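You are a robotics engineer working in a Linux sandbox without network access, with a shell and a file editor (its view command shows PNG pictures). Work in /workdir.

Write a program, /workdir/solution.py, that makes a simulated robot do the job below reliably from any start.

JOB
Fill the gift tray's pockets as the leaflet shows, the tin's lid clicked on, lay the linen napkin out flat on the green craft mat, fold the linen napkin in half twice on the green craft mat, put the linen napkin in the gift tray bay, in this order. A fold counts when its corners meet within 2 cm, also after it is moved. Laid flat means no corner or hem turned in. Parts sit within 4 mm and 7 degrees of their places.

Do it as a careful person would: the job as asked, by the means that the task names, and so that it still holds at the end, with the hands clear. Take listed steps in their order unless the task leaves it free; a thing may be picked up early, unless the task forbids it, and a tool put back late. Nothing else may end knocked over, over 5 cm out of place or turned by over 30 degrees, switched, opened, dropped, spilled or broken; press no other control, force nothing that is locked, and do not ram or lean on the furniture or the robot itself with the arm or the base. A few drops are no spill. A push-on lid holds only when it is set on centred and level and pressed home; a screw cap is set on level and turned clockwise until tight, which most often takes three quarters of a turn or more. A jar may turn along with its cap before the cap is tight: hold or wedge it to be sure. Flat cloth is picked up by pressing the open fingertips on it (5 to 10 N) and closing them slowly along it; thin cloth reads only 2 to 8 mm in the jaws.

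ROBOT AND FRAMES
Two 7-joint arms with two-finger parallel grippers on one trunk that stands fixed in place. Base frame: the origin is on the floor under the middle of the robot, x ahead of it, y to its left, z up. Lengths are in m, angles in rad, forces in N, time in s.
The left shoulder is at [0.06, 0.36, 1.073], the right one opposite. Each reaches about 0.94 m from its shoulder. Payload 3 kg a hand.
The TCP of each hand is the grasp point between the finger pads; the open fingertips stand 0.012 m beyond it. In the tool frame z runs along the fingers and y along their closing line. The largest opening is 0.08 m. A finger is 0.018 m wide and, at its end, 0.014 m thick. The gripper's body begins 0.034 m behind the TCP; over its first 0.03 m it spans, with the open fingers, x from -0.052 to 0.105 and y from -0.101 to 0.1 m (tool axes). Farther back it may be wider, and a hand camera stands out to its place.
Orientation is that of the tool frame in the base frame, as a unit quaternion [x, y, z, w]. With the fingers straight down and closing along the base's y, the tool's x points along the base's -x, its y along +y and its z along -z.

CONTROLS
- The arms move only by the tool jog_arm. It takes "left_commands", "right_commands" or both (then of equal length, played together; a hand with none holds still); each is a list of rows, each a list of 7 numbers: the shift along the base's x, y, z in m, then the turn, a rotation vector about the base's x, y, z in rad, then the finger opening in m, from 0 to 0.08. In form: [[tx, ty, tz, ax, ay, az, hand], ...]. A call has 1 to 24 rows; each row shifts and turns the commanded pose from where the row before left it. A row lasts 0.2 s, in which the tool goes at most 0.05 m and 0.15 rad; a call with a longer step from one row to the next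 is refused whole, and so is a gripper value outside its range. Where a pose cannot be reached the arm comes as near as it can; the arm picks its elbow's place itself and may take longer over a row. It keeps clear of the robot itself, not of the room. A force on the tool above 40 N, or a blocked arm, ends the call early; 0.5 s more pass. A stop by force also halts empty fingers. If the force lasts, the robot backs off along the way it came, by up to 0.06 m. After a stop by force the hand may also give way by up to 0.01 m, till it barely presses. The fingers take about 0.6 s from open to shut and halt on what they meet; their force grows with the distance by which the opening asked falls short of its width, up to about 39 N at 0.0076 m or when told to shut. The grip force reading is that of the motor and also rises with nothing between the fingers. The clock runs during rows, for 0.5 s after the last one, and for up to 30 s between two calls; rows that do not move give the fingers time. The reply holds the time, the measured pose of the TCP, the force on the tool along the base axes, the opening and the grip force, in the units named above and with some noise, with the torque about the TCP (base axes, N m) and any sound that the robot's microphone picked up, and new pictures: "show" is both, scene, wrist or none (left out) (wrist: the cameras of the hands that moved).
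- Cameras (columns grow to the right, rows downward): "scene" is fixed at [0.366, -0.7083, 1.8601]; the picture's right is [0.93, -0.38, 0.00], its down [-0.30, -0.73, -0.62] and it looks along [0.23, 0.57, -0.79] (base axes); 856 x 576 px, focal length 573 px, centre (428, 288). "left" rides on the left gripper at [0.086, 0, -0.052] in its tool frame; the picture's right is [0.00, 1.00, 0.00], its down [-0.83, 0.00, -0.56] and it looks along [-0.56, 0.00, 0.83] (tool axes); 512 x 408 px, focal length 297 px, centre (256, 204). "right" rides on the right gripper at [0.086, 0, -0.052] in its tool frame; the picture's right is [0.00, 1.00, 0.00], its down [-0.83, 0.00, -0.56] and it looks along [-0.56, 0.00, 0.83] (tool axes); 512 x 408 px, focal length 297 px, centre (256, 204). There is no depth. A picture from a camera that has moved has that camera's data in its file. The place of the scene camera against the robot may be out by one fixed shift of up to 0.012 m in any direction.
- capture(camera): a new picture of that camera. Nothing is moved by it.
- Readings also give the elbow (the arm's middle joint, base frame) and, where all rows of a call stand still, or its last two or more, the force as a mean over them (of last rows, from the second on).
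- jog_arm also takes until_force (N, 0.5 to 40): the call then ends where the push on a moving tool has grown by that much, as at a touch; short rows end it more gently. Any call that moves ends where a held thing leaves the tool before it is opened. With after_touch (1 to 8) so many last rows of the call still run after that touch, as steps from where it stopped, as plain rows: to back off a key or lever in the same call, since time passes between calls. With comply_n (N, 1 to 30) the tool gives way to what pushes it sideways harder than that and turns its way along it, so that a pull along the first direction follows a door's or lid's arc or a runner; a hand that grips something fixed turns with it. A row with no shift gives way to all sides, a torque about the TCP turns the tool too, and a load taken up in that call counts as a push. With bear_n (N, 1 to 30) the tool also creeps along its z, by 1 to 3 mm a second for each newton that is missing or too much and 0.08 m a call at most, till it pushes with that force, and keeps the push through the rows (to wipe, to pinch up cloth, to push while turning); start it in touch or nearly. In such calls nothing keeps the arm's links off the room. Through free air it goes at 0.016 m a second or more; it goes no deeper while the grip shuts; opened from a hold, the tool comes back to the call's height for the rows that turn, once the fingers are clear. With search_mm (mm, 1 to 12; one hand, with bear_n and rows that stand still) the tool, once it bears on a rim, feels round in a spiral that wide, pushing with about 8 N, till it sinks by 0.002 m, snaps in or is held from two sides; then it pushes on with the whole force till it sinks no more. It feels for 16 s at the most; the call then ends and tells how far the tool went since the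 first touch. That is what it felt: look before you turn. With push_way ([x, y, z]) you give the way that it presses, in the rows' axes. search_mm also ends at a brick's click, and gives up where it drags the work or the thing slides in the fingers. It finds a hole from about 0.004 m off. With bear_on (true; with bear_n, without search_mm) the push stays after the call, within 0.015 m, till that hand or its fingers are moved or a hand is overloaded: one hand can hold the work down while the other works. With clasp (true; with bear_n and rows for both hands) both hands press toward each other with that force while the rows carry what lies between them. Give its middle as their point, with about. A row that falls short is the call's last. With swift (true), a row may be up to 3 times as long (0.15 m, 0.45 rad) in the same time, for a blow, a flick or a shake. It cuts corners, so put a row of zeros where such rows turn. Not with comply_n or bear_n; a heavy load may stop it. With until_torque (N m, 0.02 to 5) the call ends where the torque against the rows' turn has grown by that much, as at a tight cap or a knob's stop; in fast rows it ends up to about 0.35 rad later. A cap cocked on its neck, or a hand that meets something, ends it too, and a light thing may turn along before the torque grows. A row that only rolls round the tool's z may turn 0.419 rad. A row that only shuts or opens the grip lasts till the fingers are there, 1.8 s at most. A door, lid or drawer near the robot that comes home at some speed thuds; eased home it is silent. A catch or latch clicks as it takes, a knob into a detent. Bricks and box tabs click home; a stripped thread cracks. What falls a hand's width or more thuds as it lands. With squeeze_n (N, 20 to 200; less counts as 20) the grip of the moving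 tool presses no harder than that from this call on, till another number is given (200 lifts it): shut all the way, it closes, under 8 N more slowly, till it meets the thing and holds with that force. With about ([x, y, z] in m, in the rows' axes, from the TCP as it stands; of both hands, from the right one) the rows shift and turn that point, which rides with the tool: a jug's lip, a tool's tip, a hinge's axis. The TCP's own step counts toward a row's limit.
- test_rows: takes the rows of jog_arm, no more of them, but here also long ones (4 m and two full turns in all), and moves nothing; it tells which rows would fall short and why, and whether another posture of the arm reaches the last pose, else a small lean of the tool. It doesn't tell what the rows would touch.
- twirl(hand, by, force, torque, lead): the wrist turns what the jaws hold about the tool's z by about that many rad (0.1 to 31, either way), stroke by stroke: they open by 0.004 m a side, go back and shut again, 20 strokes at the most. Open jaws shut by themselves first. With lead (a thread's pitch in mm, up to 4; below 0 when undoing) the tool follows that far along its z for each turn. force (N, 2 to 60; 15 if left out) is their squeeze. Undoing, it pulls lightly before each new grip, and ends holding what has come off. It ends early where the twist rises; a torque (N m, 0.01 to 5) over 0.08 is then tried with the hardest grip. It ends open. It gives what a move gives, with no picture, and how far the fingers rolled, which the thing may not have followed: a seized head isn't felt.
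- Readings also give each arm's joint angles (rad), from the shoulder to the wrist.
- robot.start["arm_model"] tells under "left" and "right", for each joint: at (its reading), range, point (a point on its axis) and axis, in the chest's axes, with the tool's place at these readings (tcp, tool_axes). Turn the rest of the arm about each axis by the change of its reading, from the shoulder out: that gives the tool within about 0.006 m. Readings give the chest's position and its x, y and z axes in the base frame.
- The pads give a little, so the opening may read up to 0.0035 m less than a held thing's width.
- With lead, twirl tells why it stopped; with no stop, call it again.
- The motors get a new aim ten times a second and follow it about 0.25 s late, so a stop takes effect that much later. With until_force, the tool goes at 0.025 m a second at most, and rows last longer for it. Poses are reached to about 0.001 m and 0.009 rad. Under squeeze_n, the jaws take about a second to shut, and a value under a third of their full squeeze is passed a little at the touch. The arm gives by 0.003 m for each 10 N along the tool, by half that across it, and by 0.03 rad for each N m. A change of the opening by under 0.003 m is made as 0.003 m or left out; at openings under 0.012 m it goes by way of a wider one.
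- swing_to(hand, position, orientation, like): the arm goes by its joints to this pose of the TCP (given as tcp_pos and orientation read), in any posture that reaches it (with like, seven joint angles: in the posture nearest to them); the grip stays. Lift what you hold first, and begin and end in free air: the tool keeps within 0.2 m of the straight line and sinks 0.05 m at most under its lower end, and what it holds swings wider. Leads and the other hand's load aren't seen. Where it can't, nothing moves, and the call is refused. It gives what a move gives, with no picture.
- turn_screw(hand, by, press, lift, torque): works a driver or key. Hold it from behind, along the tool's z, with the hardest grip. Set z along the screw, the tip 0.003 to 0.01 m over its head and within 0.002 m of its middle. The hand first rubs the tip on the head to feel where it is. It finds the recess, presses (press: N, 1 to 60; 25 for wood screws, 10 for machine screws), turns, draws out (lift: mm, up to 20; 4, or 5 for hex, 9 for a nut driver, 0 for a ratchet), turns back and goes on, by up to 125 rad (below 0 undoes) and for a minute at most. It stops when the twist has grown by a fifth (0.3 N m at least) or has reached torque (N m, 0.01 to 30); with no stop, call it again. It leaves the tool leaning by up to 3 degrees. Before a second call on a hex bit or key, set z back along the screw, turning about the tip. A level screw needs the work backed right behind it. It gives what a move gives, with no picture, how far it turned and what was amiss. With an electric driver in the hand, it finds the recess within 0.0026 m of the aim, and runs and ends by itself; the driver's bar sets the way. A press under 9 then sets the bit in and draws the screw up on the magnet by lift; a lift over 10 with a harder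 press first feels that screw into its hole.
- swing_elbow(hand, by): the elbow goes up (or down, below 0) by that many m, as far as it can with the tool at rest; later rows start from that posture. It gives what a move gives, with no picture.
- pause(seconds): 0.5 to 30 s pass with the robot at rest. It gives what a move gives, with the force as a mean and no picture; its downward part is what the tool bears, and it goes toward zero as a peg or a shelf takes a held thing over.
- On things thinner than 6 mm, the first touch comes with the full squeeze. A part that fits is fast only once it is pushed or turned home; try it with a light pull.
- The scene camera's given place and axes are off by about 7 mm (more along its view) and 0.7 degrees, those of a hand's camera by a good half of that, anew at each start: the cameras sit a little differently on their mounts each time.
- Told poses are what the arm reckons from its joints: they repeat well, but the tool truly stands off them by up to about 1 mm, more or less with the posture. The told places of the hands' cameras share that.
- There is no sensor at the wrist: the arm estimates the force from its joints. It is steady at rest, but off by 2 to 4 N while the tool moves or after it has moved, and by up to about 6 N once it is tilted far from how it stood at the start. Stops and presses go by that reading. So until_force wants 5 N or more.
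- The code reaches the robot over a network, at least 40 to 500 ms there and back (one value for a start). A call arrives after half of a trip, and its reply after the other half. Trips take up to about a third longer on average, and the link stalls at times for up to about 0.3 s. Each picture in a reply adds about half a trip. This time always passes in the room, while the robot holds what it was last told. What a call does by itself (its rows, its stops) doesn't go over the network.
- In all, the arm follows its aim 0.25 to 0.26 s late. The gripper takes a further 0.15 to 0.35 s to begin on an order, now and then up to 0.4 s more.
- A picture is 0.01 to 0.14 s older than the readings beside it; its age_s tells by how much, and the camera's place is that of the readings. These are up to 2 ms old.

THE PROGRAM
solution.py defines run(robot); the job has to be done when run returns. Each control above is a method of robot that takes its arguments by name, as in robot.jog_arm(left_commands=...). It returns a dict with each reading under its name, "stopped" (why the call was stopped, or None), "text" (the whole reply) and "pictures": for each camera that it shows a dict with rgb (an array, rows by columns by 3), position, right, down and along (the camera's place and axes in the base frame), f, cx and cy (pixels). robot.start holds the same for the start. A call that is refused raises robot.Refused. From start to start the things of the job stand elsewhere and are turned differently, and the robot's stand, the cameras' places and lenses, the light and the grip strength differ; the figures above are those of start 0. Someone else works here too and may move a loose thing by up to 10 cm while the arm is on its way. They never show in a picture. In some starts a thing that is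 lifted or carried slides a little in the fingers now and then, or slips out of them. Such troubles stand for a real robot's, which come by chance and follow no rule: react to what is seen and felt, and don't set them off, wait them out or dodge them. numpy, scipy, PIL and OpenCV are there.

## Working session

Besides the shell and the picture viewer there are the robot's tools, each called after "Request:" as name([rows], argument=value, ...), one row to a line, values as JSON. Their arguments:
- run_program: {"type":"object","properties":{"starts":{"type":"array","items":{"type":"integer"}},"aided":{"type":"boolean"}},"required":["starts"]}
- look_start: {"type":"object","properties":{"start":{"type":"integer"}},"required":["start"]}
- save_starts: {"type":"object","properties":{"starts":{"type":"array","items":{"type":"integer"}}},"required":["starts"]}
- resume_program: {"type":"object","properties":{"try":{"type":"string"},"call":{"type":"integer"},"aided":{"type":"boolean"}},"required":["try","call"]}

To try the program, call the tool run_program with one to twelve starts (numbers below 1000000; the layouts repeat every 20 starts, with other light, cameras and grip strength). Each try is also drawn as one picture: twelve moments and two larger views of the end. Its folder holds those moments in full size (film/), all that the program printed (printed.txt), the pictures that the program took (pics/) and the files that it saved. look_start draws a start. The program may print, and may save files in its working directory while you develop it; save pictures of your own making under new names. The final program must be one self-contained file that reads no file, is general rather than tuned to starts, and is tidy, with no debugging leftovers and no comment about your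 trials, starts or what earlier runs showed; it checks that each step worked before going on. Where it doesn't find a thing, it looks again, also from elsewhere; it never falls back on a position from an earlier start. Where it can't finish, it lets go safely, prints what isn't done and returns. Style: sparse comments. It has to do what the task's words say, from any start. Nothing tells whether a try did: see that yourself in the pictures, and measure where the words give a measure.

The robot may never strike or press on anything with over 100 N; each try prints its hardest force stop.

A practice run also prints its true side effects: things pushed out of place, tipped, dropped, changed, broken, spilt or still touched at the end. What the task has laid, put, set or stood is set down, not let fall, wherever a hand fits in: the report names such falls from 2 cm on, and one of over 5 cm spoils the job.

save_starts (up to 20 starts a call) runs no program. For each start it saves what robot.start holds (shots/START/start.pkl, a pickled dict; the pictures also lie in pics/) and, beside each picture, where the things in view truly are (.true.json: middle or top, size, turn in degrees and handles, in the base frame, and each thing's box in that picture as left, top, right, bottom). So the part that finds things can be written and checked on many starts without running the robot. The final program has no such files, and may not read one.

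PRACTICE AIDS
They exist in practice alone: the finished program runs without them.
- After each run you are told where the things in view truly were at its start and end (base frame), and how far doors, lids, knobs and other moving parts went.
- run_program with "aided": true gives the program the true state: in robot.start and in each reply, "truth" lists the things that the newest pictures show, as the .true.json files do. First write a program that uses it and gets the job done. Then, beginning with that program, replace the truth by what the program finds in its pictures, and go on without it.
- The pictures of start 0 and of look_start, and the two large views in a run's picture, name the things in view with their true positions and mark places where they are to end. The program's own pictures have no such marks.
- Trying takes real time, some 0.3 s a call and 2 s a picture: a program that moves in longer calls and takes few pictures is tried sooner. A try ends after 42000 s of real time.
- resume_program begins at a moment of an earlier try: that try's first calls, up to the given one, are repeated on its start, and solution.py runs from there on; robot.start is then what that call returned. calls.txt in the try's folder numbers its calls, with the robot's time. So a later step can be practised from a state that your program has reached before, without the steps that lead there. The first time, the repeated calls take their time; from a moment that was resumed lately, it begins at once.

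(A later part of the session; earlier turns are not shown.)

View /workdir/v/a.png

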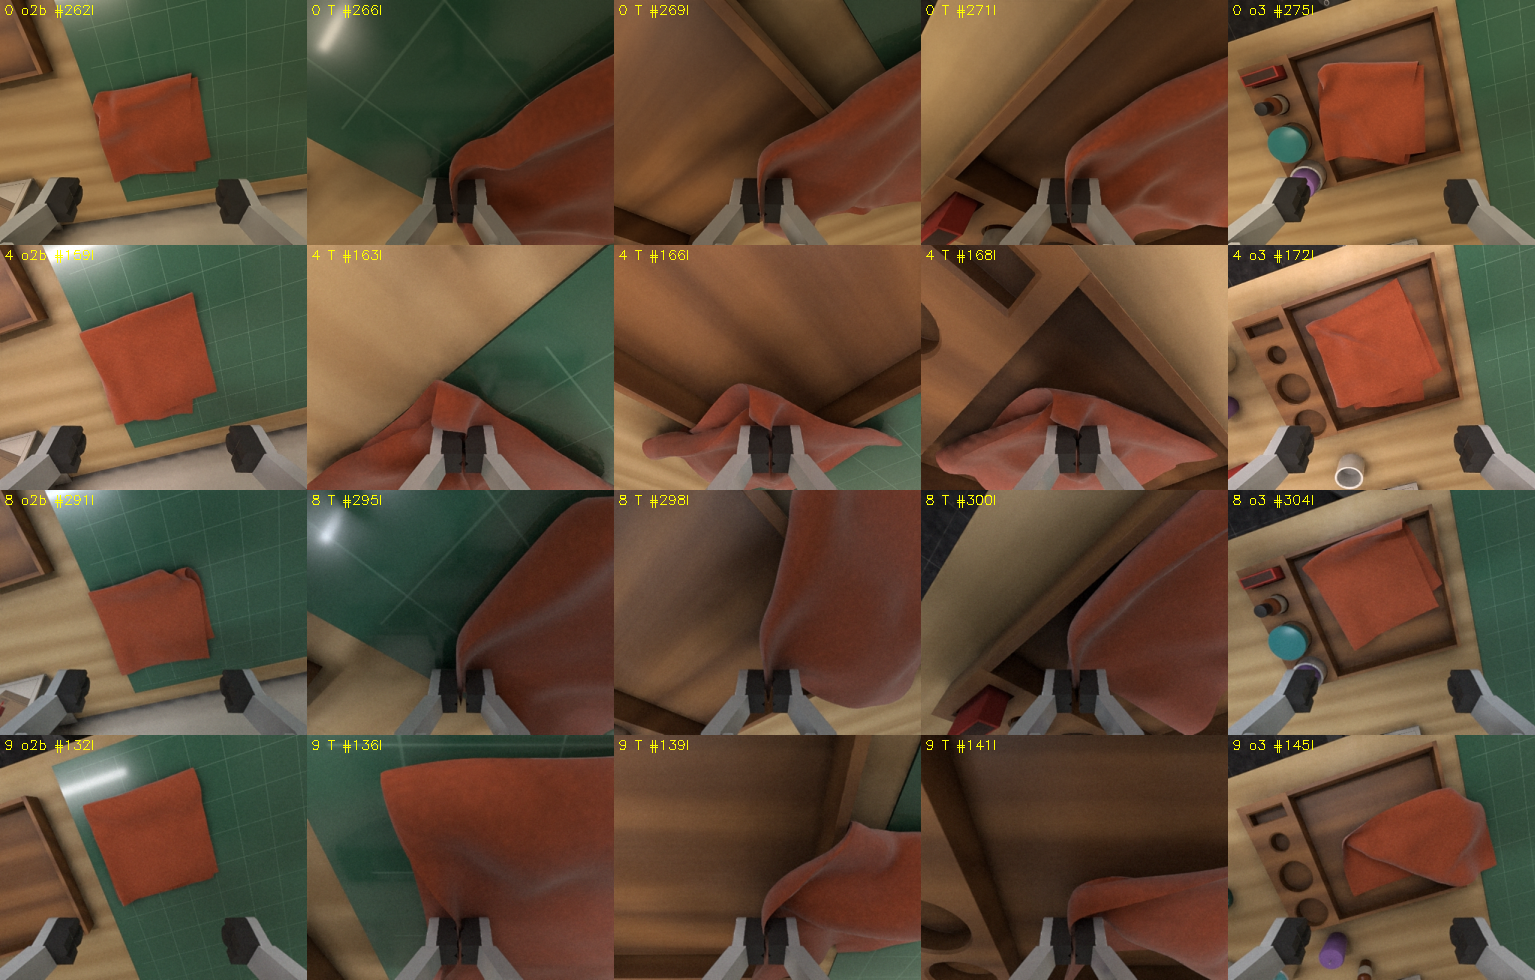

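```bash
cd /workdir; ls; wc -l src/*; cat b.sh; nproc
```

```text
__pycache__
an1.py
an2.py
an3.py
an4.py
an5.py
b.sh
kin.py
lg.sh
mock.py
mockdir
mont.py
pics
runs
shots
solution.py
src
start0
t_col.py
t_col2.py
t_cone.py
t_dbg.py
t_dim.py
t_dim2.py
t_flap.py
t_geo.py
t_kin.py
t_m.py
t_out.py
t_p.py
t_see.py
t_tip.py
tools.py
v
   515 src/cloth.py
   291 src/cloth_old.py
   383 src/cloth_v2.py
   436 src/cloth_v3.py
   471 src/cloth_v4.py
   478 src/cloth_v5.py
   271 src/core.py
    49 src/dbg.py
   112 src/see_air.py
   116 src/see_cloth.py
   147 src/see_cloth_v4.py
   195 src/see_tray.py
   319 src/tray.py
    46 src/x0.py
    23 src/x1.py
    64 src/x10.py
    25 src/x11.py
    23 src/x12.py
    51 src/x13.py
    13 src/x14.py
    21 src/x15.py
    16 src/x16.py
    70 src/x17.py
    30 src/x18.py
    12 src/x19.py
    49 src/x2.py
     4 src/x20.py
    77 src/x21.py
     6 src/x22.py
     6 src/x23.py
   105 src/x3.py
    34 src/x4.py
    25 src/x5.py
     7 src/x6.py
    57 src/x7.py
    44 src/x8.py
    37 src/x9.py
    52 src/xc.py
    61 src/xlib.py
    92 src/xlib2.py
    59 src/xlib3.py
  4892 total
#!/bin/bash
cd /workdir/src; cat core.py see_cloth.py see_air.py see_tray.py tray.py cloth.py dbg.py xlib3.py $1.py > ../solution.py; python3 -m py_compile ../solution.py
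2
```

```bash
cd /workdir; cat src/core.py
```

```text
"""Packs the gift tray, then lays out, folds and stows the napkin."""
import itertools

import cv2
import numpy as np
from scipy import ndimage
from scipy.optimize import least_squares
from scipy.spatial.transform import Rotation as Rot

HANDS = ("left", "right")
BENCH = 0.74
TIPS = 0.012
OPEN = 0.08
SQUARE = np.pi / 2
DOWN = Rot.from_quat([0, 1, 0, 0])
UP = np.array([0.0, 0.0, 1.0])
CAMERA_AT = np.array([0.086, 0.0, -0.052])
SHOULDER = {"left": np.array([0.06, 0.36, 1.073]), "right": np.array([0.06, -0.36, 1.073])}
norm = np.linalg.norm


class Trouble(Exception):
    """A step did not work."""


# ---------------------------------------------------------------- geometry

def unit(v):
    v = np.asarray(v, float)
    return v / max(norm(v), 1e-12)


def heading(angle):
    return np.array([np.cos(angle), np.sin(angle)])


def bearing(v):
    return float(np.arctan2(v[1], v[0]))


def across(v):
    return np.array([-v[1], v[0]])


def wrap(angle, period=2 * np.pi):
    return (angle + period / 2) % period - period / 2


def at(xy, z):
    return np.array([xy[0], xy[1], z], float)


def upright(yaw=0.0, lean=0.0):
    """Fingers down, the camera behind the heading yaw, fingertips swung ahead by lean."""
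    return Rot.from_euler("z", yaw) * Rot.from_euler("y", -lean) * DOWN


def radial(hand, xy):
    return bearing(np.asarray(xy)[:2] - SHOULDER[hand][:2])


def stretch(hand, pos, rot):
    """Distance from the shoulder to the wrist."""
    z = rot.apply(UP)
    v = np.asarray(pos) - 0.207 * z - SHOULDER[hand]
    axial = v @ z
    return float(np.hypot(axial, norm(v - axial * z) - 0.088))


def wrist_room(hand, xy, yaw):
    """Angle left to the nearer stop of the last joint; yaw is not wrapped."""
    turn = (yaw - radial(hand, xy)) * (1 if hand == "left" else -1)
    return min(2.07 - turn, turn + 3.64)


def reaching(hand, pos, wanted):
    """The orientation nearest to the wanted one that the arm reaches comfortably."""
    side = at(across(heading(radial(hand, pos))), 0.0)
    tried = []
    for lean in sorted(np.radians(np.arange(-30, 76, 2)), key=abs):
        tried.append(Rot.from_rotvec(-lean * side) * wanted)
        if 0.27 <= stretch(hand, pos, tried[-1]) <= 0.69:
            return tried[-1]
    return min(tried, key=lambda rot: abs(stretch(hand, pos, rot) - 0.5))


def in_reach(hand, pos):
    return stretch(hand, pos, reaching(hand, pos, DOWN)) <= 0.692


def easy_yaw(hand, xy, yaw, period=np.pi, turn=0.0):
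    """The equivalent yaw that suits the wrist best, also after a further turn."""
    return min((yaw + k * period for k in range(-4, 5)), key=lambda y: abs(y + turn / 2 - radial(hand, xy))
               + 30 * max(0.0, 0.3 - min(wrist_room(hand, xy, y), wrist_room(hand, xy, y + turn))))


class View:
    """A picture with the pose of its camera."""

    def __init__(self, picture, mount=None, opening=OPEN):
        self.rgb = np.asarray(picture["rgb"])
        self.light = np.log(cv2.GaussianBlur(self.rgb.astype(np.float32), (0, 0), 0.7) + 4)
        self.told = np.array(picture["position"], float), Rot.from_matrix(
            np.array([picture["right"], picture["down"], picture["along"]], float).T).as_matrix()
        self.f, self.centre = picture["f"], np.array([picture["cx"], picture["cy"]]) - 0.5
        self.size = self.rgb.shape[1::-1]
        self.opening, self.clear = opening, self.unhidden(opening)
        self.correct(np.zeros(6) if mount is None else mount)

    def unhidden(self, opening):
        """One where neither the hand's own fingers nor the picture's border are near."""
        mask = np.zeros(self.size[::-1], np.uint8)
        mask[3:-3, 3:-3] = 1
        axes = np.array([[0, 1, 0], [-0.829, 0, -0.559], [-0.559, 0, 0.829]])
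        for side in (-1, 1):
            box = np.array([[x, side * (opening / 2 + y), z] for x in (-0.013, 0.013) for y, z in
                            ((-0.002, 0.014), (0.018, 0.014), (-0.002, -0.034), (0.036, -0.034))])
            q = (box - CAMERA_AT) @ axes.T
            cv2.fillConvexPoly(mask, cv2.convexHull(np.int32(q[:, :2] / q[:, 2:] * self.f + self.centre)), 0)
        return np.float32(mask)

    def correct(self, mount):
        pos, axes = self.told
        self.pos = pos + axes @ mount[:3]
        self.axes = axes @ Rot.from_rotvec(mount[3:]).as_matrix()

    def project(self, points):
        q = (np.asarray(points, float) - self.pos) @ self.axes
        return q[..., :2] / np.maximum(q[..., 2:], 1e-4) * self.f + self.centre

    def ray(self, pixels):
        q = (np.asarray(pixels, float) - self.centre) / self.f
        return np.concatenate([q, np.ones_like(q[..., :1])], -1) @ self.axes.T

    def on_plane(self, pixels, z):
        d = self.ray(pixels)
        return self.pos + d * (z - self.pos[2]) / np.minimum(d[..., 2:], -1e-6)

    def sample(self, image, pixels):
        p = np.asarray(pixels, np.float32)
        grid = p.reshape(-1, p.shape[-2], 2)
        out = cv2.remap(image, grid[..., 0], grid[..., 1], cv2.INTER_LINEAR, borderValue=0)
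        return out.reshape(p.shape[:-1] + image.shape[2:])


class Chart:
    """A level raster over the bench: columns run along x, rows along y."""

    def __init__(self, middle, half, step):
        self.step = step
        self.origin = np.asarray(middle, float)[:2] - half
        n = np.round(2 * np.broadcast_to(half, 2) / step).astype(int) + 1
        self.xy = self.origin + step * np.stack(np.meshgrid(np.arange(n[0]), np.arange(n[1])), -1)

    def draw(self, view, image, z):
        points = np.concatenate([self.xy, np.full(self.xy.shape[:2] + (1,), z)], -1)
        return view.sample(image, view.project(points))

    def world(self, cells):
        return self.origin + self.step * np.asarray(cells, float)

    def cell(self, xy):
        return (np.asarray(xy, float) - self.origin) / self.step


# ---------------------------------------------------------------- the robot

class Rig:
    """Both arms, moved through absolute poses."""

    def __init__(self, robot):
        self.robot = robot
        self.state = dict(robot.start)
        self.grip = {h: OPEN for h in HANDS}
        self.mount = {h: np.zeros(6) for h in HANDS}
        self.heard = ""
        dbg_init(self)  #DBG
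        self.aim = {h: (self.pos(h), self.rot(h)) for h in HANDS}

    def call(self, control, **arguments):
        reply = getattr(self.robot, control)(**arguments)
        self.state.update(reply)
        self.heard += "".join(line for line in reply["text"].lower().splitlines() if "sound" in line or "heard" in line)
        dbg_call(self, control, arguments, reply)  #DBG
        return reply

    def pos(self, hand):
        return np.array(self.state[hand + "_tcp_pos"], float)

    def rot(self, hand):
        return Rot.from_quat(self.state[hand + "_orientation"])

    def force(self, hand):
        return np.array(self.state[hand + "_contact_force"], float)

    def width(self, hand):
        return float(self.state[hand + "_grip_width"])

    def joints(self, hand):
        return np.array(self.state[hand + "_joint angles"], float)

    def yaw(self, hand):
        """The hand's yaw, unwrapped the way its last joint stands."""
        y = self.rot(hand).apply([0, 1, 0])
        rough = radial(hand, self.pos(hand)) + self.joints(hand)[6] * (1 if hand == "left" else -1)
        return rough + wrap(bearing(y) - np.pi / 2 - rough)

    def look(self, hand):
        return View(self.call("capture", camera=hand)["pictures"][hand], self.mount[hand], self.width(hand))

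    def play(self, rows, **options):
        """Sends rows in as many calls as needed; returns why they stopped, or None."""
        for first in range(0, len(next(iter(rows.values()))), 24):
            batch = {h: np.array(r[first:first + 24], float) for h, r in rows.items()}
            stopped = self.call("jog_arm", **{h + "_commands": r.tolist() for h, r in batch.items()}, **options)["stopped"]
            for h, r in batch.items():
                pos, rot = self.aim[h]
                for row in r:
                    pos, rot = pos + row[:3], Rot.from_rotvec(row[3:6]) * rot
                self.aim[h] = pos, rot
                if not stopped and (norm(pos - self.pos(h)) > 0.014 or (rot * self.rot(h).inv()).magnitude() > 0.12):
                    stopped = "fell short"
                    log("FELL SHORT", h, pos)  #DBG
            if stopped:
                self.aim.update({h: (self.pos(h), self.rot(h)) for h in rows})
                return stopped
        return None

    def settle(self, *hands):
        """At rest in free air, the measured pose is the commanded one."""
        self.aim.update({h: (self.pos(h), self.rot(h)) for h in hands})

    def travel(self, *stations, pace=0.048, **options):
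        """Each station maps hands to (position, orientation, opening); None keeps a value."""
        hands = [h for h in HANDS if any(h in s for s in stations)]
        now = dict(self.aim)
        rows = {h: [] for h in hands}
        for station in stations:
            steps = {}
            for h in hands:
                pos, rot, grip = (*station.get(h, ()), None, None, None)[:3]
                pos = now[h][0] if pos is None else np.asarray(pos, float)
                rot = now[h][1] if rot is None else rot
                if grip is not None:
                    self.grip[h] = float(np.clip(grip, 0.0, OPEN))
                steps[h] = np.r_[pos - now[h][0], (rot * now[h][1].inv()).as_rotvec()]
                now[h] = pos, rot
            need = max(max(norm(s[:3]) / station.get("pace", pace), norm(s[3:]) / 0.145) for s in steps.values())
            n = max(int(np.ceil(need)), station.get("rows", 1))
            for h in hands:
                rows[h] += [np.r_[steps[h] / n, self.grip[h]]] * n
        return self.play(rows, **options)

    def route(self, hand, pos, yaw, lean=None, grip=None):
        """Stations of a straight move in which the wrist turns the way its joint allows."""
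        start, pos, yaw0 = self.pos(hand), np.asarray(pos, float), self.yaw(hand)
        goal = reaching(hand, pos, upright(yaw)) if lean is None else upright(yaw, lean)
        tilt0 = (upright(yaw0).inv() * self.rot(hand)).as_rotvec()
        tilt1 = (upright(yaw).inv() * goal).as_rotvec()
        n = int(np.ceil(abs(yaw - yaw0) / 1.4)) or 1
        return [{hand: (start + t * (pos - start),
                        upright(yaw0 + t * (yaw - yaw0)) * Rot.from_rotvec(tilt0 + t * (tilt1 - tilt0)), grip)}
                for t in np.arange(1, n + 1) / n]

    def go(self, hand, pos=None, rot=None, grip=None, **options):
        return self.travel({hand: (pos, rot, grip)}, **options)


def viewpoint(camera, yaw, lean):
    """Where the TCP is when the hand's camera is at this place."""
    return np.asarray(camera, float) - upright(yaw, lean).apply(CAMERA_AT)
```

```bash
cd /workdir; cat src/cloth.py
```

```text
# ---------------------------------------------------------------- handling the napkin

TOUCH = MAT + TIPS
OTHER = {"left": "right", "right": "left"}
FLANK = {"left": 1, "right": -1}
FACING = {"left": np.radians(-90), "right": np.radians(107)}
SWEEP = {"left": np.radians([-125, -58]), "right": np.radians([85, 133])}
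HIGHEST = {"left": 1.5, "right": 1.44}
LOWEST = {"left": 1.0, "right": 1.04}
RAISED = np.radians(34)


def aslant(way, pitch):
    """Fingers toward this bearing and this far above level, the camera on top."""
    return upright(way + np.pi, -SQUARE - pitch)


def stance(hand, xy, yaw, floor=MAT, lean=0.0):
    """The pose that presses both fingertips down at xy, or None where it is out of reach."""
    for lean in sorted(np.radians(np.arange(-31, 23)), key=lambda a: abs(a - lean)):
        ahead = TIPS * np.sin(lean) - 0.007 * np.clip(lean / 0.1, -1, 1)
        pos = at(xy - ahead * heading(yaw), floor - 0.0007 + TIPS * np.cos(lean) + 0.007 * abs(np.sin(lean)))
        if 0.26 < stretch(hand, pos, upright(yaw, lean)) < 0.694:
            return pos, upright(yaw, lean), lean
    return None


class Pinch:
    """Where and how a hand pinches; slide is the way it goes while it shuts."""

    def __init__(self, hand, xy, yaw, opening, slide=(0, 0), floor=MAT, lean=0.0):
        self.hand, self.xy, self.yaw, self.opening = hand, np.asarray(xy, float), yaw, opening
        self.slide = np.asarray(slide, float)
        self.pose = stance(hand, self.xy, yaw, floor, lean)


def side_pinch(hand, xy, inward, bite, floor=MAT, lean=0.0):
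    """Closes evenly along a side with the camera outside, a little askew where the arm reaches no other way."""
    yaw = easy_yaw(hand, xy, bearing(inward), 2 * np.pi)
    pinches = [Pinch(hand, xy, yaw + FLANK[hand] * skew, bite, floor=floor, lean=lean) for skew in np.arange(0, 0.5, 0.06)]
    return next((p for p in pinches if p.pose), pinches[0])


class Hold:
    """Cloth held by one hand or taut between both; its angle is the bearing from the right side to the left one."""

    def __init__(self, rig, width=None, lean=0.0, angle=None):
        span = (rig.pos("left") - rig.pos("right"))[:2]
        hands = HANDS if angle is None else HANDS[:1]
        self.angle, self.width = (bearing(span), width or norm(span)) if angle is None else (angle, 0.0)
        self.lean = lean
        self.yaws = {h: rig.yaw(h) - self.angle for h in hands}

    def places(self, xy, angle, width=None):
        half = (width or self.width) / 2 * heading(angle)
        return {h: xy + FLANK[h] * half for h in self.yaws}

    def station(self, xy, heights, angle, width=None):
        station = {}
        for (hand, place), z in zip(self.places(xy, angle, width).items(), np.broadcast_to(heights, 2)):
            station[hand] = at(place, z), reaching(hand, at(place, z), upright(angle + self.yaws[hand], self.lean))
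        return station

    def within_reach(self, xy, z, angle):
        for _ in range(40):
            place = self.places(xy, angle).get("right")
            if place is None or in_reach("right", at(place, z)):
                break
            xy = xy - 0.005 * heading(radial("right", place) * (z > 0.9))
        return xy


class Napkin:
    """The work on the napkin."""

    def __init__(self, rig, tray):
        self.rig, self.tray, self.mat, self.place, self.spot = rig, tray, None, None, None

    # ------------------------------------------------------------ looking

    def view_from(self, xy, height):
        rig, xy, lean = self.rig, np.asarray(xy, float), np.radians(-20)
        yaw = float(np.clip(radial("left", xy), -0.3, 0.3))
        pos = viewpoint(at(xy - heading(yaw) * height * 0.15, MAT + height), yaw, lean)
        while stretch("left", pos, upright(yaw, lean)) > 0.68:
            pos, lean = pos - at(heading(radial("left", pos)) * 0.015, 0), lean + 0.03
        rig.travel(*rig.route("left", pos, yaw, lean, OPEN))
        return rig.look("left")

    def find_mat(self):
        """Finds the mat, the napkin's place at the corner that both arms reach, and the spot where the napkin is hung."""
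        views, guess = [], self.tray.world([0.12, 0.48])
        for _ in range(4):
            views.append(self.view_from(guess - [0.02, 0], 0.58))
            for mat in map(green_area, (views[-1:], views)):
                if mat is not None and mat.half.min() > 0.255:
                    self.mat, self.place = mat, Frame(mat.world(0.012 - mat.half), mat.yaw, (0, 0))
                    self.spot = np.array([0.48, np.clip(mat.centre[1] - 0.2, 0.12, 0.17)])
                    while norm(self.place.world([0, SIDE]) - SHOULDER["left"][:2]) < 0.29 or self.place.centre[0] < 0.33:
                        self.place.centre = self.place.world([0.005, 0])
                    for _ in range(4):
                        if norm(self.place.world([SIDE / 2, 0.012]) - SHOULDER["right"][:2]) > 0.818:
                            self.place.centre = self.place.world([-0.004, -0.004])
                    log("mat", mat.centre, mat.yaw, mat.half, "origin", self.place.centre)  #DBG
                    return
            guess = np.array([0.6, 0.4]) if mat is None else mat.centre
        raise Trouble("the mat was not found")

    def outline(self, view, z):
        mask = napkin_pixels(view, self.mat)
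        shape = None if mask is None else Outline(view, mask, z)
        if shape is not None:  #DBG
            log("outline", round(shape.area / SIDE ** 2, 3), shape.centre)  #DBG
        return shape

    def survey(self, xy, height=0.44, z=MAT + 0.002):
        for guess, above in ((xy, height), (self.mat.centre, 0.56), (self.tray.world([0.2, 0.06]), 0.5), (self.tray.centre, 0.5)):
            shape = self.outline(self.view_from(guess, above), z)
            if shape is not None and (shape.seen.mean() < 0.98 or norm(shape.centre - guess) > 0.12):
                shape = self.outline(self.view_from(shape.centre, height + 0.03), z)
            if shape is not None and shape.area > 0.004:
                return shape
        raise Trouble("the napkin was not found")

    def sight(self, hand, turn, z, top, depth):
        """What the hand's camera, at this height, sees of the hanging cloth from top down."""
        rot = aslant(FACING[hand] + 0.4 * turn, RAISED)
        pos = at(self.spot - 0.27 * heading(FACING[hand] + turn), z) - rot.apply(CAMERA_AT)
        self.move({hand: (at(pos, max(pos[2], LOWEST[hand])), rot, OPEN)}, {"rows": 1})
        return Screen(self.rig.look(hand), at(self.spot, top), depth)

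    # ------------------------------------------------------------ moves

    def move(self, *stations, **options):
        stopped = self.rig.travel(*stations, **options)
        if stopped:
            raise Trouble(f"a move ended early: {stopped}")

    def lifted(self, hand, by, shift=(0, 0)):
        """The pose of a hand that rises from where it aims."""
        pos, rot = self.rig.aim[hand]
        return pos + at(shift, by), reaching(hand, pos + at(shift, by), rot)

    def park(self):
        rig = self.rig
        pos = rig.pos("right")
        rig.travel({"right": (at(pos, max(pos[2], 0.88)),)}, *rig.route("right", at([0.40, self.tray.centre[1] - 0.32], 1.02), 0.3, 0.0))

    def hover(self, pinches, above=0.05):
        if any(p.pose is None for p in pinches):
            raise Trouble("the napkin is out of reach")
        for p in pinches:
            self.move(*self.rig.route(p.hand, p.pose[0] + UP * above, p.yaw, p.pose[2], p.opening))
        self.move({p.hand: (p.pose[0] + UP * 0.016, p.pose[1]) for p in pinches} | {"pace": 0.03})
        self.rig.settle(*(p.hand for p in pinches))

    def pinch(self, *pinches, above=0.05):
        """Sets the fingertips down and closes them along the cloth, without a rest in between."""
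        rig, rows = self.rig, {}
        self.hover(pinches, above)
        steps = int(max(p.opening for p in pinches) / 0.0065)
        for p in pinches:
            down = np.r_[p.pose[0] - rig.pos(p.hand), (p.pose[1] * rig.rot(p.hand).inv()).as_rotvec()]
            openings = [*np.linspace(p.opening, 0.013, steps)[1:], 0.0, 0.0, 0.0]
            rows[p.hand] = [[*(down * t), p.opening] for t in (0.4, 0.3, 0.2, 0.1)] + [
                [*(p.slide / len(openings)), 0, 0, 0, 0.02 * (-1) ** i, o] for i, o in enumerate(openings)]
            rig.grip[p.hand] = 0.0
        rig.play(rows, squeeze_n=200)
        for p in pinches: rig.look(p.hand)  #DBG
        rig.travel({p.hand: (rig.pos(p.hand) + UP * 0.025,) for p in pinches} | {"pace": 0.013})
        self.check(*(p.hand for p in pinches))

    def holds(self, hand):
        return self.rig.grip[hand] < 0.01 and self.rig.width(hand) >= 0.0011

    def check(self, *hands):
        for hand in hands:
            if not self.holds(hand):
                raise Trouble(f"the {hand} hand holds no cloth")

    def drop(self, *hands):
        self.rig.travel({h: (None, None, 0.04) for h in hands}, {h: self.lifted(h, 0.08) for h in hands})

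    def abandon(self):
        """Sets down on the mat whatever the hands still hold, and takes them clear."""
        rig = self.rig
        holders = sorted(filter(self.holds, HANDS), key=lambda h: rig.pos(h)[2])
        if max(rig.pos(h)[2] for h in holders or HANDS) < TOUCH + 0.05:
            holders = []
        for hand in HANDS:
            if hand not in holders[-1:]:
                pos = rig.pos(hand)
                aside = at(pos[:2] + [0, FLANK[hand] * 0.12 * (pos[2] > 0.95)], max(pos[2], 0.95))
                rig.travel({hand: (None, None, 0.05)}, {hand: (aside, reaching(hand, aside, rig.rot(hand)))})
        if "right" not in holders[-1:]:
            self.park()
        if "left" not in holders[-1:]:
            rig.travel(*rig.route("left", at(self.place.world([0.2, 0.42]), 1.15), 0.0))
        for hand in holders[-1:]:
            xy = self.place.world([0.1, 0.08] if hand == "right" else [0.2, 0.2])
            for place, z in ((rig.pos(hand), 1.25), (xy + [0.06, 0], 1.2), (xy, TOUCH + 0.03)):
                rig.travel(*rig.route(hand, at(place, z), radial(hand, place)), pace=0.035)
            self.drop(hand)
            self.park()

    def glide(self, hold, xy, z, angle):
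        """Carries the hold gently, rising first."""
        now = np.array([self.rig.pos(h) for h in hold.yaws])
        span = now[0] - now[-1]
        start = np.r_[now.mean(0)[:2], hold.angle, norm(span[:2]), now[0, 2], now[-1, 2]]
        way = np.r_[xy, angle, hold.width, z, z] - start
        n = 4 + int(max(norm(way[:2]) + abs(way[2]) * hold.width / 2, abs(way[2]) * 0.35, abs(way[4])) / 0.03)
        stations = []
        for t in np.arange(1, n + 1) / n:
            s = start + way * np.repeat([0.5 - 0.5 * np.cos(np.pi * t), np.sin(SQUARE * t)], (4, 2))
            stations.append(hold.station(s[:2], s[4:], s[2], s[3]))
        self.move(*stations, {"rows": 3})
        self.rig.settle(*hold.yaws)
        hold.angle = angle
        self.check(*hold.yaws)

    def draw(self, hold, origin, way, angle, path, pace=0.035):
        """Lifts the cloth clear, then draws it along a path of distances from the origin and heights."""
        places = self.mat.local([origin + way * d for d, _ in path])
        places[:, 0] = np.minimum(places[:, 0], self.mat.half[0] - 0.06)
        path = [(hold.within_reach(xy, TOUCH + z, angle), TOUCH + z, angle) for xy, (_, z) in zip(self.mat.world(places), path)]
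        self.glide(hold, *path[0])
        self.rig.look("left")  #DBG
        self.move(*(hold.station(*p) for p in path[1:]), pace=pace)
        self.check(*hold.yaws)

    def shove(self, xy, yaw, path, floor):
        """The left fingertips press on the cloth and take it along a path of places and turns."""
        yaw = easy_yaw("left", xy, yaw, turn=path[-1][1])
        path = [(xy, 0.0)] + path
        presses = [Pinch("left", place, yaw + turn, OPEN, floor=floor) for place, turn in path]
        if any(p.pose is None for p in presses):
            raise Trouble("the napkin is out of reach")
        self.hover(presses[:1])
        stations = [{"left": b.pose[:2], "rows": int(max(norm(b.xy - a.xy) / 0.018, abs(b.yaw - a.yaw) / 0.12)) + 1} for a, b in zip(presses, presses[1:])]
        self.rig.travel({"left": presses[0].pose[:2], "pace": 0.005}, *stations, {"left": (presses[-1].pose[0] + UP * 0.06,), "pace": 0.025})

    # ------------------------------------------------------------ opening it out in the air

    def grab(self, shape, heaped):
        """The left hand takes the napkin, a heap by its top and anything else by a pinch, and hangs it up."""
        rig, core = self.rig, shape.core(0.04)
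        beyond = np.abs(norm(core - SHOULDER["left"][:2], axis=1) - 0.59) - 0.23
        xy = core[np.argmin(norm(core - (shape.centre if heaped else [0.45, 0.6]), axis=1) + 10 * np.maximum(beyond, 0))]
        floor = MAT + 0.003 * self.tray.holds(xy) + 0.001 * np.clip(SIDE ** 2 / shape.area - 1, 0, 4)
        pinch = Pinch("left", xy, radial("left", xy), 0.06, floor=floor)
        if heaped and pinch.pose:
            self.move(*rig.route("left", pinch.pose[0] + UP * 0.1, pinch.yaw, pinch.pose[2], 0.04))
            for height in (0.04, 0.02):
                if not self.holds("left"):
                    self.move({"left": (None, None, 0.04)}, {"left": (pinch.pose[0] + UP * height,), "pace": 0.015}, {"left": (None, None, 0.0)}, squeeze_n=200)
        if not self.holds("left"):
            self.pinch(pinch, above=0.08)
        self.move(*rig.route("left", at(xy + 0.1 * (self.spot - xy), 1.0), pinch.yaw), pace=0.035)
        self.move(*rig.route("left", at(xy + 0.6 * (self.spot - xy), 1.25), 0.3), pace=0.035)
        self.move(*rig.route("left", at(self.spot, HIGHEST["left"]), SQUARE, np.radians(-60)), pace=0.035)

    def take(self, hand, point, way, opening):
        """Closes the raised fingers on a point of the hanging cloth; backs off again if they stay empty."""
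        way = np.clip(FACING[hand] + wrap(way - FACING[hand], np.pi), *SWEEP[hand])
        back = -at(heading(way), 0.25)
        self.move({hand: (point + 0.08 * back, aslant(way, RAISED), opening)}, {hand: (point + 0.04 * back,), "pace": 0.025},
                  {hand: (point,), "pace": 0.014})
        self.rig.look(hand)  #DBG
        self.move({hand: (None, None, 0.0)}, squeeze_n=200)
        self.rig.look(hand); dbg_take(self.rig, hand, way)  #DBG
        if not self.holds(hand):
            self.move({hand: (None, None, opening)}, {hand: (point + 0.12 * back * [1, 1, 0],)})
        return self.holds(hand)

    def level(self, middle, apart, rots):
        """Swings both hands about each other till they are level, never farther apart than the cloth allows."""
        rig = self.rig
        start, span = (rig.pos("left") + rig.pos("right")) / 2, rig.pos("left") - rig.pos("right")
        swing = Rot.align_vectors([[0, 1, 0]], [span])[0].as_rotvec()
        turns = {h: (rots[h] * rig.rot(h).inv()).as_rotvec() for h in HANDS}
        stations = []
        for t in np.arange(1, 9) / 8:
            half = Rot.from_rotvec(swing * t).apply(span) * (1 + t * (apart / norm(span) - 1)) / 2
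            stations.append({h: (start + t * (middle - start) + FLANK[h] * half, Rot.from_rotvec(turns[h] * t) * rig.rot(h)) for h in HANDS})
        self.move(*stations, pace=0.03)

    def hand_over(self, hand):
        """The hand takes the lowest tip of what the other one holds, which then lets go."""
        rig, holder = self.rig, OTHER[hand]
        top = at(self.spot, HIGHEST[holder])
        tag("tip " + hand)  #DBG
        if rig.rot(hand).apply(UP)[2] < -0.85:
            self.move(*rig.route(hand, at(self.spot + [0, FLANK[hand] * 0.36], 1.12), FACING[hand] + FLANK[hand] * (np.pi - 0.2), -0.35, OPEN))
        for attempt in range(4):
            self.move({holder: (top, aslant(FACING[holder] - attempt % 2 * (0.4 if hand == "right" else 0.28), np.radians(-30)))}, pace=0.025)
            self.check(holder)
            for drop in (0.36, 0.22):
                screens = [self.sight(hand, 0, top[2] - drop, top[2] - 0.04, 0.48)]
                if low := screens[0].lowest():
                    screens += [self.sight(hand, aside, min(low[0][2], 1.32), low[0][2] + 0.14, 0.2) for aside in (-0.42, 0.42)]
                    break
            found = hanging_tip(screens)
            dbg_tip(rig, holder, found)  #DBG
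            if found is None or norm(found[0][:2] - self.spot) > 0.16 or not 0.11 < top[2] - found[0][2] < 0.485:
                raise Trouble("no tip of the napkin hangs free")
            if self.take(hand, found[0] + UP * (V["depth"] + 0.005 * (hand == "right") + 0.009 * attempt), found[1], V["open"]):
                break
        self.check(hand)
        self.level(at(self.spot, 1.33), np.clip(norm(rig.pos("left") - rig.pos("right")), 0.12, 0.22), {h: aslant(FACING[h], np.radians(-50)) for h in HANDS})
        self.check(hand)
        self.move({holder: (None, None, 0.05)}, {holder: (at(self.spot + [0, FLANK[holder] * 0.24], 1.3),)})

    def second_corner(self):
        """The right hand takes the higher of the two corners that hang beside the left hand's. Tells the yaw that untwists the hem."""
        rig, top = self.rig, at(self.spot, 1.41)
        tag("B")  #DBG
        self.move(*rig.route("left", top, 1.5, 0.0), pace=0.025)
        yaws, misses = list(np.radians([-65, -130, -195, 5, 70])), 0
        for _ in range(8):
            if not yaws or misses > 1:
                break
            yaw = yaws.pop(0)
            self.move(*rig.route("left", top, yaw, 0.0), {"rows": 8})
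            self.check("left")
            found = outer_corner([self.sight("right", turn, top[2] - drop, top[2] - 0.19, 0.18) for turn, drop in ((0, 0.22), (-0.42, 0.32), (0.42, 0.32))])
            dbg_corner(rig, yaw, found)  #DBG
            if found is None or not 0.23 < top[2] - found[0][2] < 0.303:
                continue
            tip, hem, side = found
            inward = bearing(top - tip)
            way = bearing(hem) + np.clip(wrap(inward - bearing(hem)), -0.6, 0.6)
            turn = wrap(FACING["right"] - side * 0.3 - way)
            way = np.clip(FACING["right"] + wrap(way - FACING["right"]), *SWEEP["right"])
            if abs(wrap(way - bearing(hem))) > 0.9 or abs(wrap(way - inward)) > 1.15:
                yaws.insert(0, np.clip(wrap(yaw + turn + 1.2) - 1.2, -3.9, 1.5))
            elif self.take("right", tip + (V["depthB"] + 0.006 * misses) * unit(hem + unit(top - tip)), way, V["open2"]):
                wound = wrap(side * (yaw - inward) - 2.6) + 2.6
                log("WOUND", side, np.degrees(wound))  #DBG
                return SQUARE + 2 * np.pi * round((yaw - side * wound - inward) / (2 * np.pi))
            else:
                yaws.insert(0, yaw)
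                misses += 1
        return None

    def unfurl(self):
        """Ends with the napkin hanging open from two neighbouring corners."""
        rig = self.rig
        for _ in range(V["swaps"]):
            self.hand_over("right")
            self.hand_over("left")
            yaw = self.second_corner() if rig.width("left") < 0.0045 else None
            if yaw is not None:
                break
            self.move(*rig.route("left", at(self.spot, 1.41), 1.5, 0.0))
        else:
            raise Trouble("no second corner came free")
        tag("lay")  #DBG
        yaw = float(np.clip(yaw, radial("left", self.place.world([0, SIDE])) - 3.45, 1.5))
        log("untwist", np.degrees(yaw)); print("u%d" % np.degrees(yaw), end=" ")  #DBG
        self.move(*rig.route("left", rig.pos("left") - UP * 0.02, yaw, 0.0))
        yaws, lean = {"left": yaw, "right": radial("right", self.place.centre) - 1.96}, np.radians(-15)
        self.level(at(self.spot + [0, 0.03], 1.2), 0.29, {h: upright(yaws[h], lean) for h in HANDS})
        self.check(*HANDS)
        hold = Hold(rig, SIDE - 1.5 * V["depth"] - 0.004, lean)
        hold.yaws = {h: yaws[h] - SQUARE for h in HANDS}
        return hold

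    def lay(self, hold):
        """Draws the napkin out on the mat toward the robot."""
        self.draw(hold, self.place.world([0.026, SIDE / 2]), -heading(self.mat.yaw), self.mat.yaw + SQUARE - 0.04,
                  [(-0.41, 0.365), (-0.345, 0.29), (-0.16, 0.135), (-0.035, 0.045), (0, 0.026)])
        self.rig.look("left"); self.rig.look("right")  #DBG
        self.drop(*HANDS)
        self.park()

    def is_flat(self, shape, slack=1.0):
        quad = shape.quadrangle()
        sides = norm(quad - np.roll(quad, 1, 0), axis=1)
        skew = norm(quad[1] - quad[3]) - norm(quad[0] - quad[2])
        dent, blunt = shape.flaws(quad)
        log("flat?", sides, "skew %.4f dent %.4f blunt %.4f area %.3f" % (skew, dent, blunt, shape.area / SIDE ** 2), self.place.local(quad).ravel())  #DBG
        return (sides.min() > SIDE - 0.016 and dent < 0.009 and blunt < 0.012 and abs(skew) < 0.01 * slack and self.mat.holds(quad, -0.003).all()
                and side_pinch("right", quad[:2].mean(0) + [0, 0.018], quad[3] - quad[0], 0.06).pose is not None)

    def smooth(self, shape):
        """Both hands press on opposite corners and draw them apart to where they belong."""
        tag("S")  #DBG
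        ends = dict(zip(("right", "left"), shape.quadrangle()[[0, 2]]))
        line, diagonal = unit(ends["left"] - ends["right"]), heading(self.mat.yaw + np.pi / 4)
        presses, goals = [], {}
        for hand, corner in ends.items():
            inset = next((d for d in np.arange(0.036, 0.1, 0.004) if shape.covers(corner - FLANK[hand] * line * d) > 0.02), 0.1)
            presses.append(Pinch(hand, corner - FLANK[hand] * line * inset, bearing(line), 0.012))
            goal = self.place.world([0.002, 0.002]) + diagonal * (inset if hand == "right" else V["diag"] - inset)
            goals[hand] = stance(hand, goal, bearing(diagonal), lean=presses[-1].pose[2] if presses[-1].pose else 0.0)
        if None in goals.values():
            raise Trouble("the napkin is out of reach")
        self.hover(presses, 0.04)
        self.move({p.hand: p.pose[:2] for p in presses} | {"pace": 0.005}, {h: goal[:2] for h, goal in goals.items()} | {"pace": 0.008, "rows": 5},
                  {h: (goal[0] + UP * 0.06,) for h, goal in goals.items()} | {"pace": 0.02})
        self.park()

    def flatten(self, shape, heaped):
        for _ in range(V["rounds"]):
            if time.time() - _T0 > V["wall"]: break  #DBG
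            try:
                tag("grab")  #DBG
                self.grab(shape, heaped)
                self.lay(self.unfurl())
                heaped = False
                for attempt in range(4):
                    tag("o")  #DBG
                    shape = self.survey(self.place.world([0.17, 0.19]))
                    status()  #DBG
                    if shape.area < 0.75 * SIDE ** 2 or shape.quadrangle() is None:
                        break
                    if self.is_flat(shape, 1 + 0.3 * attempt):
                        return shape
                    if attempt < 3:
                        self.smooth(shape)
            except Trouble as trouble:
                log("TROUBLE", trouble); print("!" + TAG[0], str(trouble)[-18:] if "early" not in str(trouble) else str(trouble)[20:70], end="; ")  #DBG
                self.abandon()
                tag("o")  #DBG
                shape = self.survey(self.place.world([0.17, 0.19]))
                heaped = not heaped and shape.area < 0.3 * SIDE ** 2
        raise Trouble("the napkin could not be laid flat")

    # ------------------------------------------------------------ folding

    def drape(self, hold, crease, way, angle, bite, thick):
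        """Lays the doubled cloth down behind its crease and lets the crease tip over."""
        rig, hang = self.rig, (SIDE - bite) / 2
        self.draw(hold, crease - way * bite / 2, way, angle,
                  [(-hang - 0.05, hang + 0.03), (-hang - 0.005, hang - 0.02), (-0.075, 0.075), (-0.025, 0.03), (0, thick + 0.004)], 0.03)
        rig.look("left")  #DBG
        rig.travel({h: (rig.aim[h][0] + at(way * 0.012, 0.002), None, 0.03) for h in hold.yaws} | {"rows": 4})
        rig.travel({h: self.lifted(h, 0.012, way * 0.04) for h in hold.yaws} | {"pace": 0.015},
                   {h: self.lifted(h, 0.1, way * 0.04) for h in hold.yaws})

    def first_fold(self, shape):
        """Both hands lift the napkin by the middles of its side hems."""
        tag("F1")  #DBG
        quad = shape.quadrangle()
        ends = {"right": quad[:2].mean(0), "left": quad[2:].mean(0)}
        line = unit(ends["left"] - ends["right"])
        self.pinch(*(side_pinch(h, ends[h] - FLANK[h] * line * V["in1"], -FLANK[h] * line, V["b1"]) for h in HANDS[::-1]), above=0.04)
        crease = self.place.world([max(0.04, 0.42 - self.place.centre[0]), 0.18])
        self.drape(Hold(self.rig), crease, -heading(self.mat.yaw), self.mat.yaw + SQUARE, V["b1"], 0.003)
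        self.park()
        tag("o1")  #DBG
        return self.survey(crease + [0.085, 0], 0.38, MAT + 0.003)

    def turn_strip(self, shape):
        """Turns the strip on the mat till it points at the robot, its crease to the right."""
        tag("R")  #DBG
        quad = shape.quadrangle()
        angle = bearing(quad[2:].mean(0) - quad[:2].mean(0)) - SQUARE
        turn, end = wrap(self.mat.yaw + SQUARE - angle), np.array([0.17, 0.085 if self.place.centre[1] > 0.2 else 0.1])
        self.shove(quad.mean(0), angle, [(self.place.world([0.185, 0.19]), 0.3 * turn), (self.place.world([0.185, 0.17]), 0.7 * turn),
                                         (self.place.world(end), turn)], MAT)
        tag("o1b")  #DBG
        return self.survey(self.place.world(end), 0.38, MAT + 0.003)

    def second_fold(self, shape):
        """Both hands, leaning apart, lift the strip by the middles of its long sides."""
        tag("F2")  #DBG
        quad, bite, way = shape.quadrangle(), V["b2"], -heading(self.mat.yaw)
        line, middle = across(unit(quad[1:3].mean(0) - quad[[0, 3]].mean(0))), quad.mean(0)
        half = line @ (quad[2:].mean(0) - middle) - V["in2"]
        lean = float(np.arcsin(max(0.264 - 2 * half, 0) / 0.38))
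        self.pinch(*(side_pinch(h, middle + FLANK[h] * half * line, -FLANK[h] * line, bite, MAT + 0.001, lean) for h in HANDS[::-1]), above=0.04)
        crease = self.place.world([max(0.06, 0.42 - self.place.centre[0]), 0.1])
        self.drape(Hold(self.rig, lean=lean), crease, way, self.mat.yaw + SQUARE, bite, 0.006)
        self.park()
        tag("o2")  #DBG
        return self.survey(crease - way * 0.085, 0.28, MAT + 0.005)

    def line_up(self, shape, way):
        """Slides the packet to where it can be drawn along this way into the bay."""
        tag("U")  #DBG
        quad, goal = shape.quadrangle(), self.tray.world(BAY) - way * (0.335 if V["t"] != "edge" else 0.26)
        ahead = quad[1:3].mean(0) - quad[[0, 3]].mean(0)
        turn, lead = wrap(self.tray.yaw - bearing(ahead)), 0.025 * (V["t"] != "edge")
        self.shove(quad.mean(0) + lead * unit(ahead), bearing(ahead), [(quad.mean(0) + t * (goal - quad.mean(0)) + lead * heading(self.tray.yaw), t * turn) for t in (0.4, 0.7, 1)], MAT + 0.002)
        tag("o2b")  #DBG
        return self.survey(goal, 0.28, MAT + 0.005)

    def stow(self, shape, way):
        """Takes the packet by its closed corner and draws it over the rim into the bay."""
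        tag("T")  #DBG
        rig, quad, inner = self.rig, shape.quadrangle(), V["inner"]
        front = quad[0] if V["t"] != "edge" else quad[:2].mean(0)
        if V["t"] == "pleat":
            xy = front - way * 0.045
            pinch, held = Pinch("left", xy, easy_yaw("left", xy, bearing(way)), 0.04, floor=MAT + 0.002), 0.045
        else:
            opening = inner + 0.012
            xy = front + way * (opening / 2 - inner)
            pinch, held = Pinch("left", xy, bearing(way) + SQUARE, opening, -way * (opening - 0.008) / 2, MAT + 0.002), inner - 0.01
        self.pinch(pinch, above=0.06)
        log("T width", rig.width("left"))  #DBG
        start, end = rig.pos("left")[:2], self.tray.world(BAY) + way * (norm(front - quad.mean(0)) - held + V["over"])
        rot = upright(pinch.yaw)
        self.move({"left": (at(start + way * 0.02, V["lift"]), rot)}, {"left": (at((start + end) / 2, V["lift"]),)}, pace=0.015)
        rig.look("left")  #DBG
        self.move({"left": (at(end - way * 0.04, V["lift"]),)}, {"left": (at(end, RIM + TIPS + 0.004),)}, pace=0.015)
        rig.look("left")  #DBG
        rig.travel({"left": (None, None, 0.04), "rows": 4})
        rig.travel({"left": (at(end + way * 0.015, 0.8),), "pace": 0.01}, {"left": (at(end + way * 0.015, 0.88),)})
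        tag("o3")  #DBG
        return self.survey(self.tray.world(BAY), 0.3, MAT + 0.008)
```

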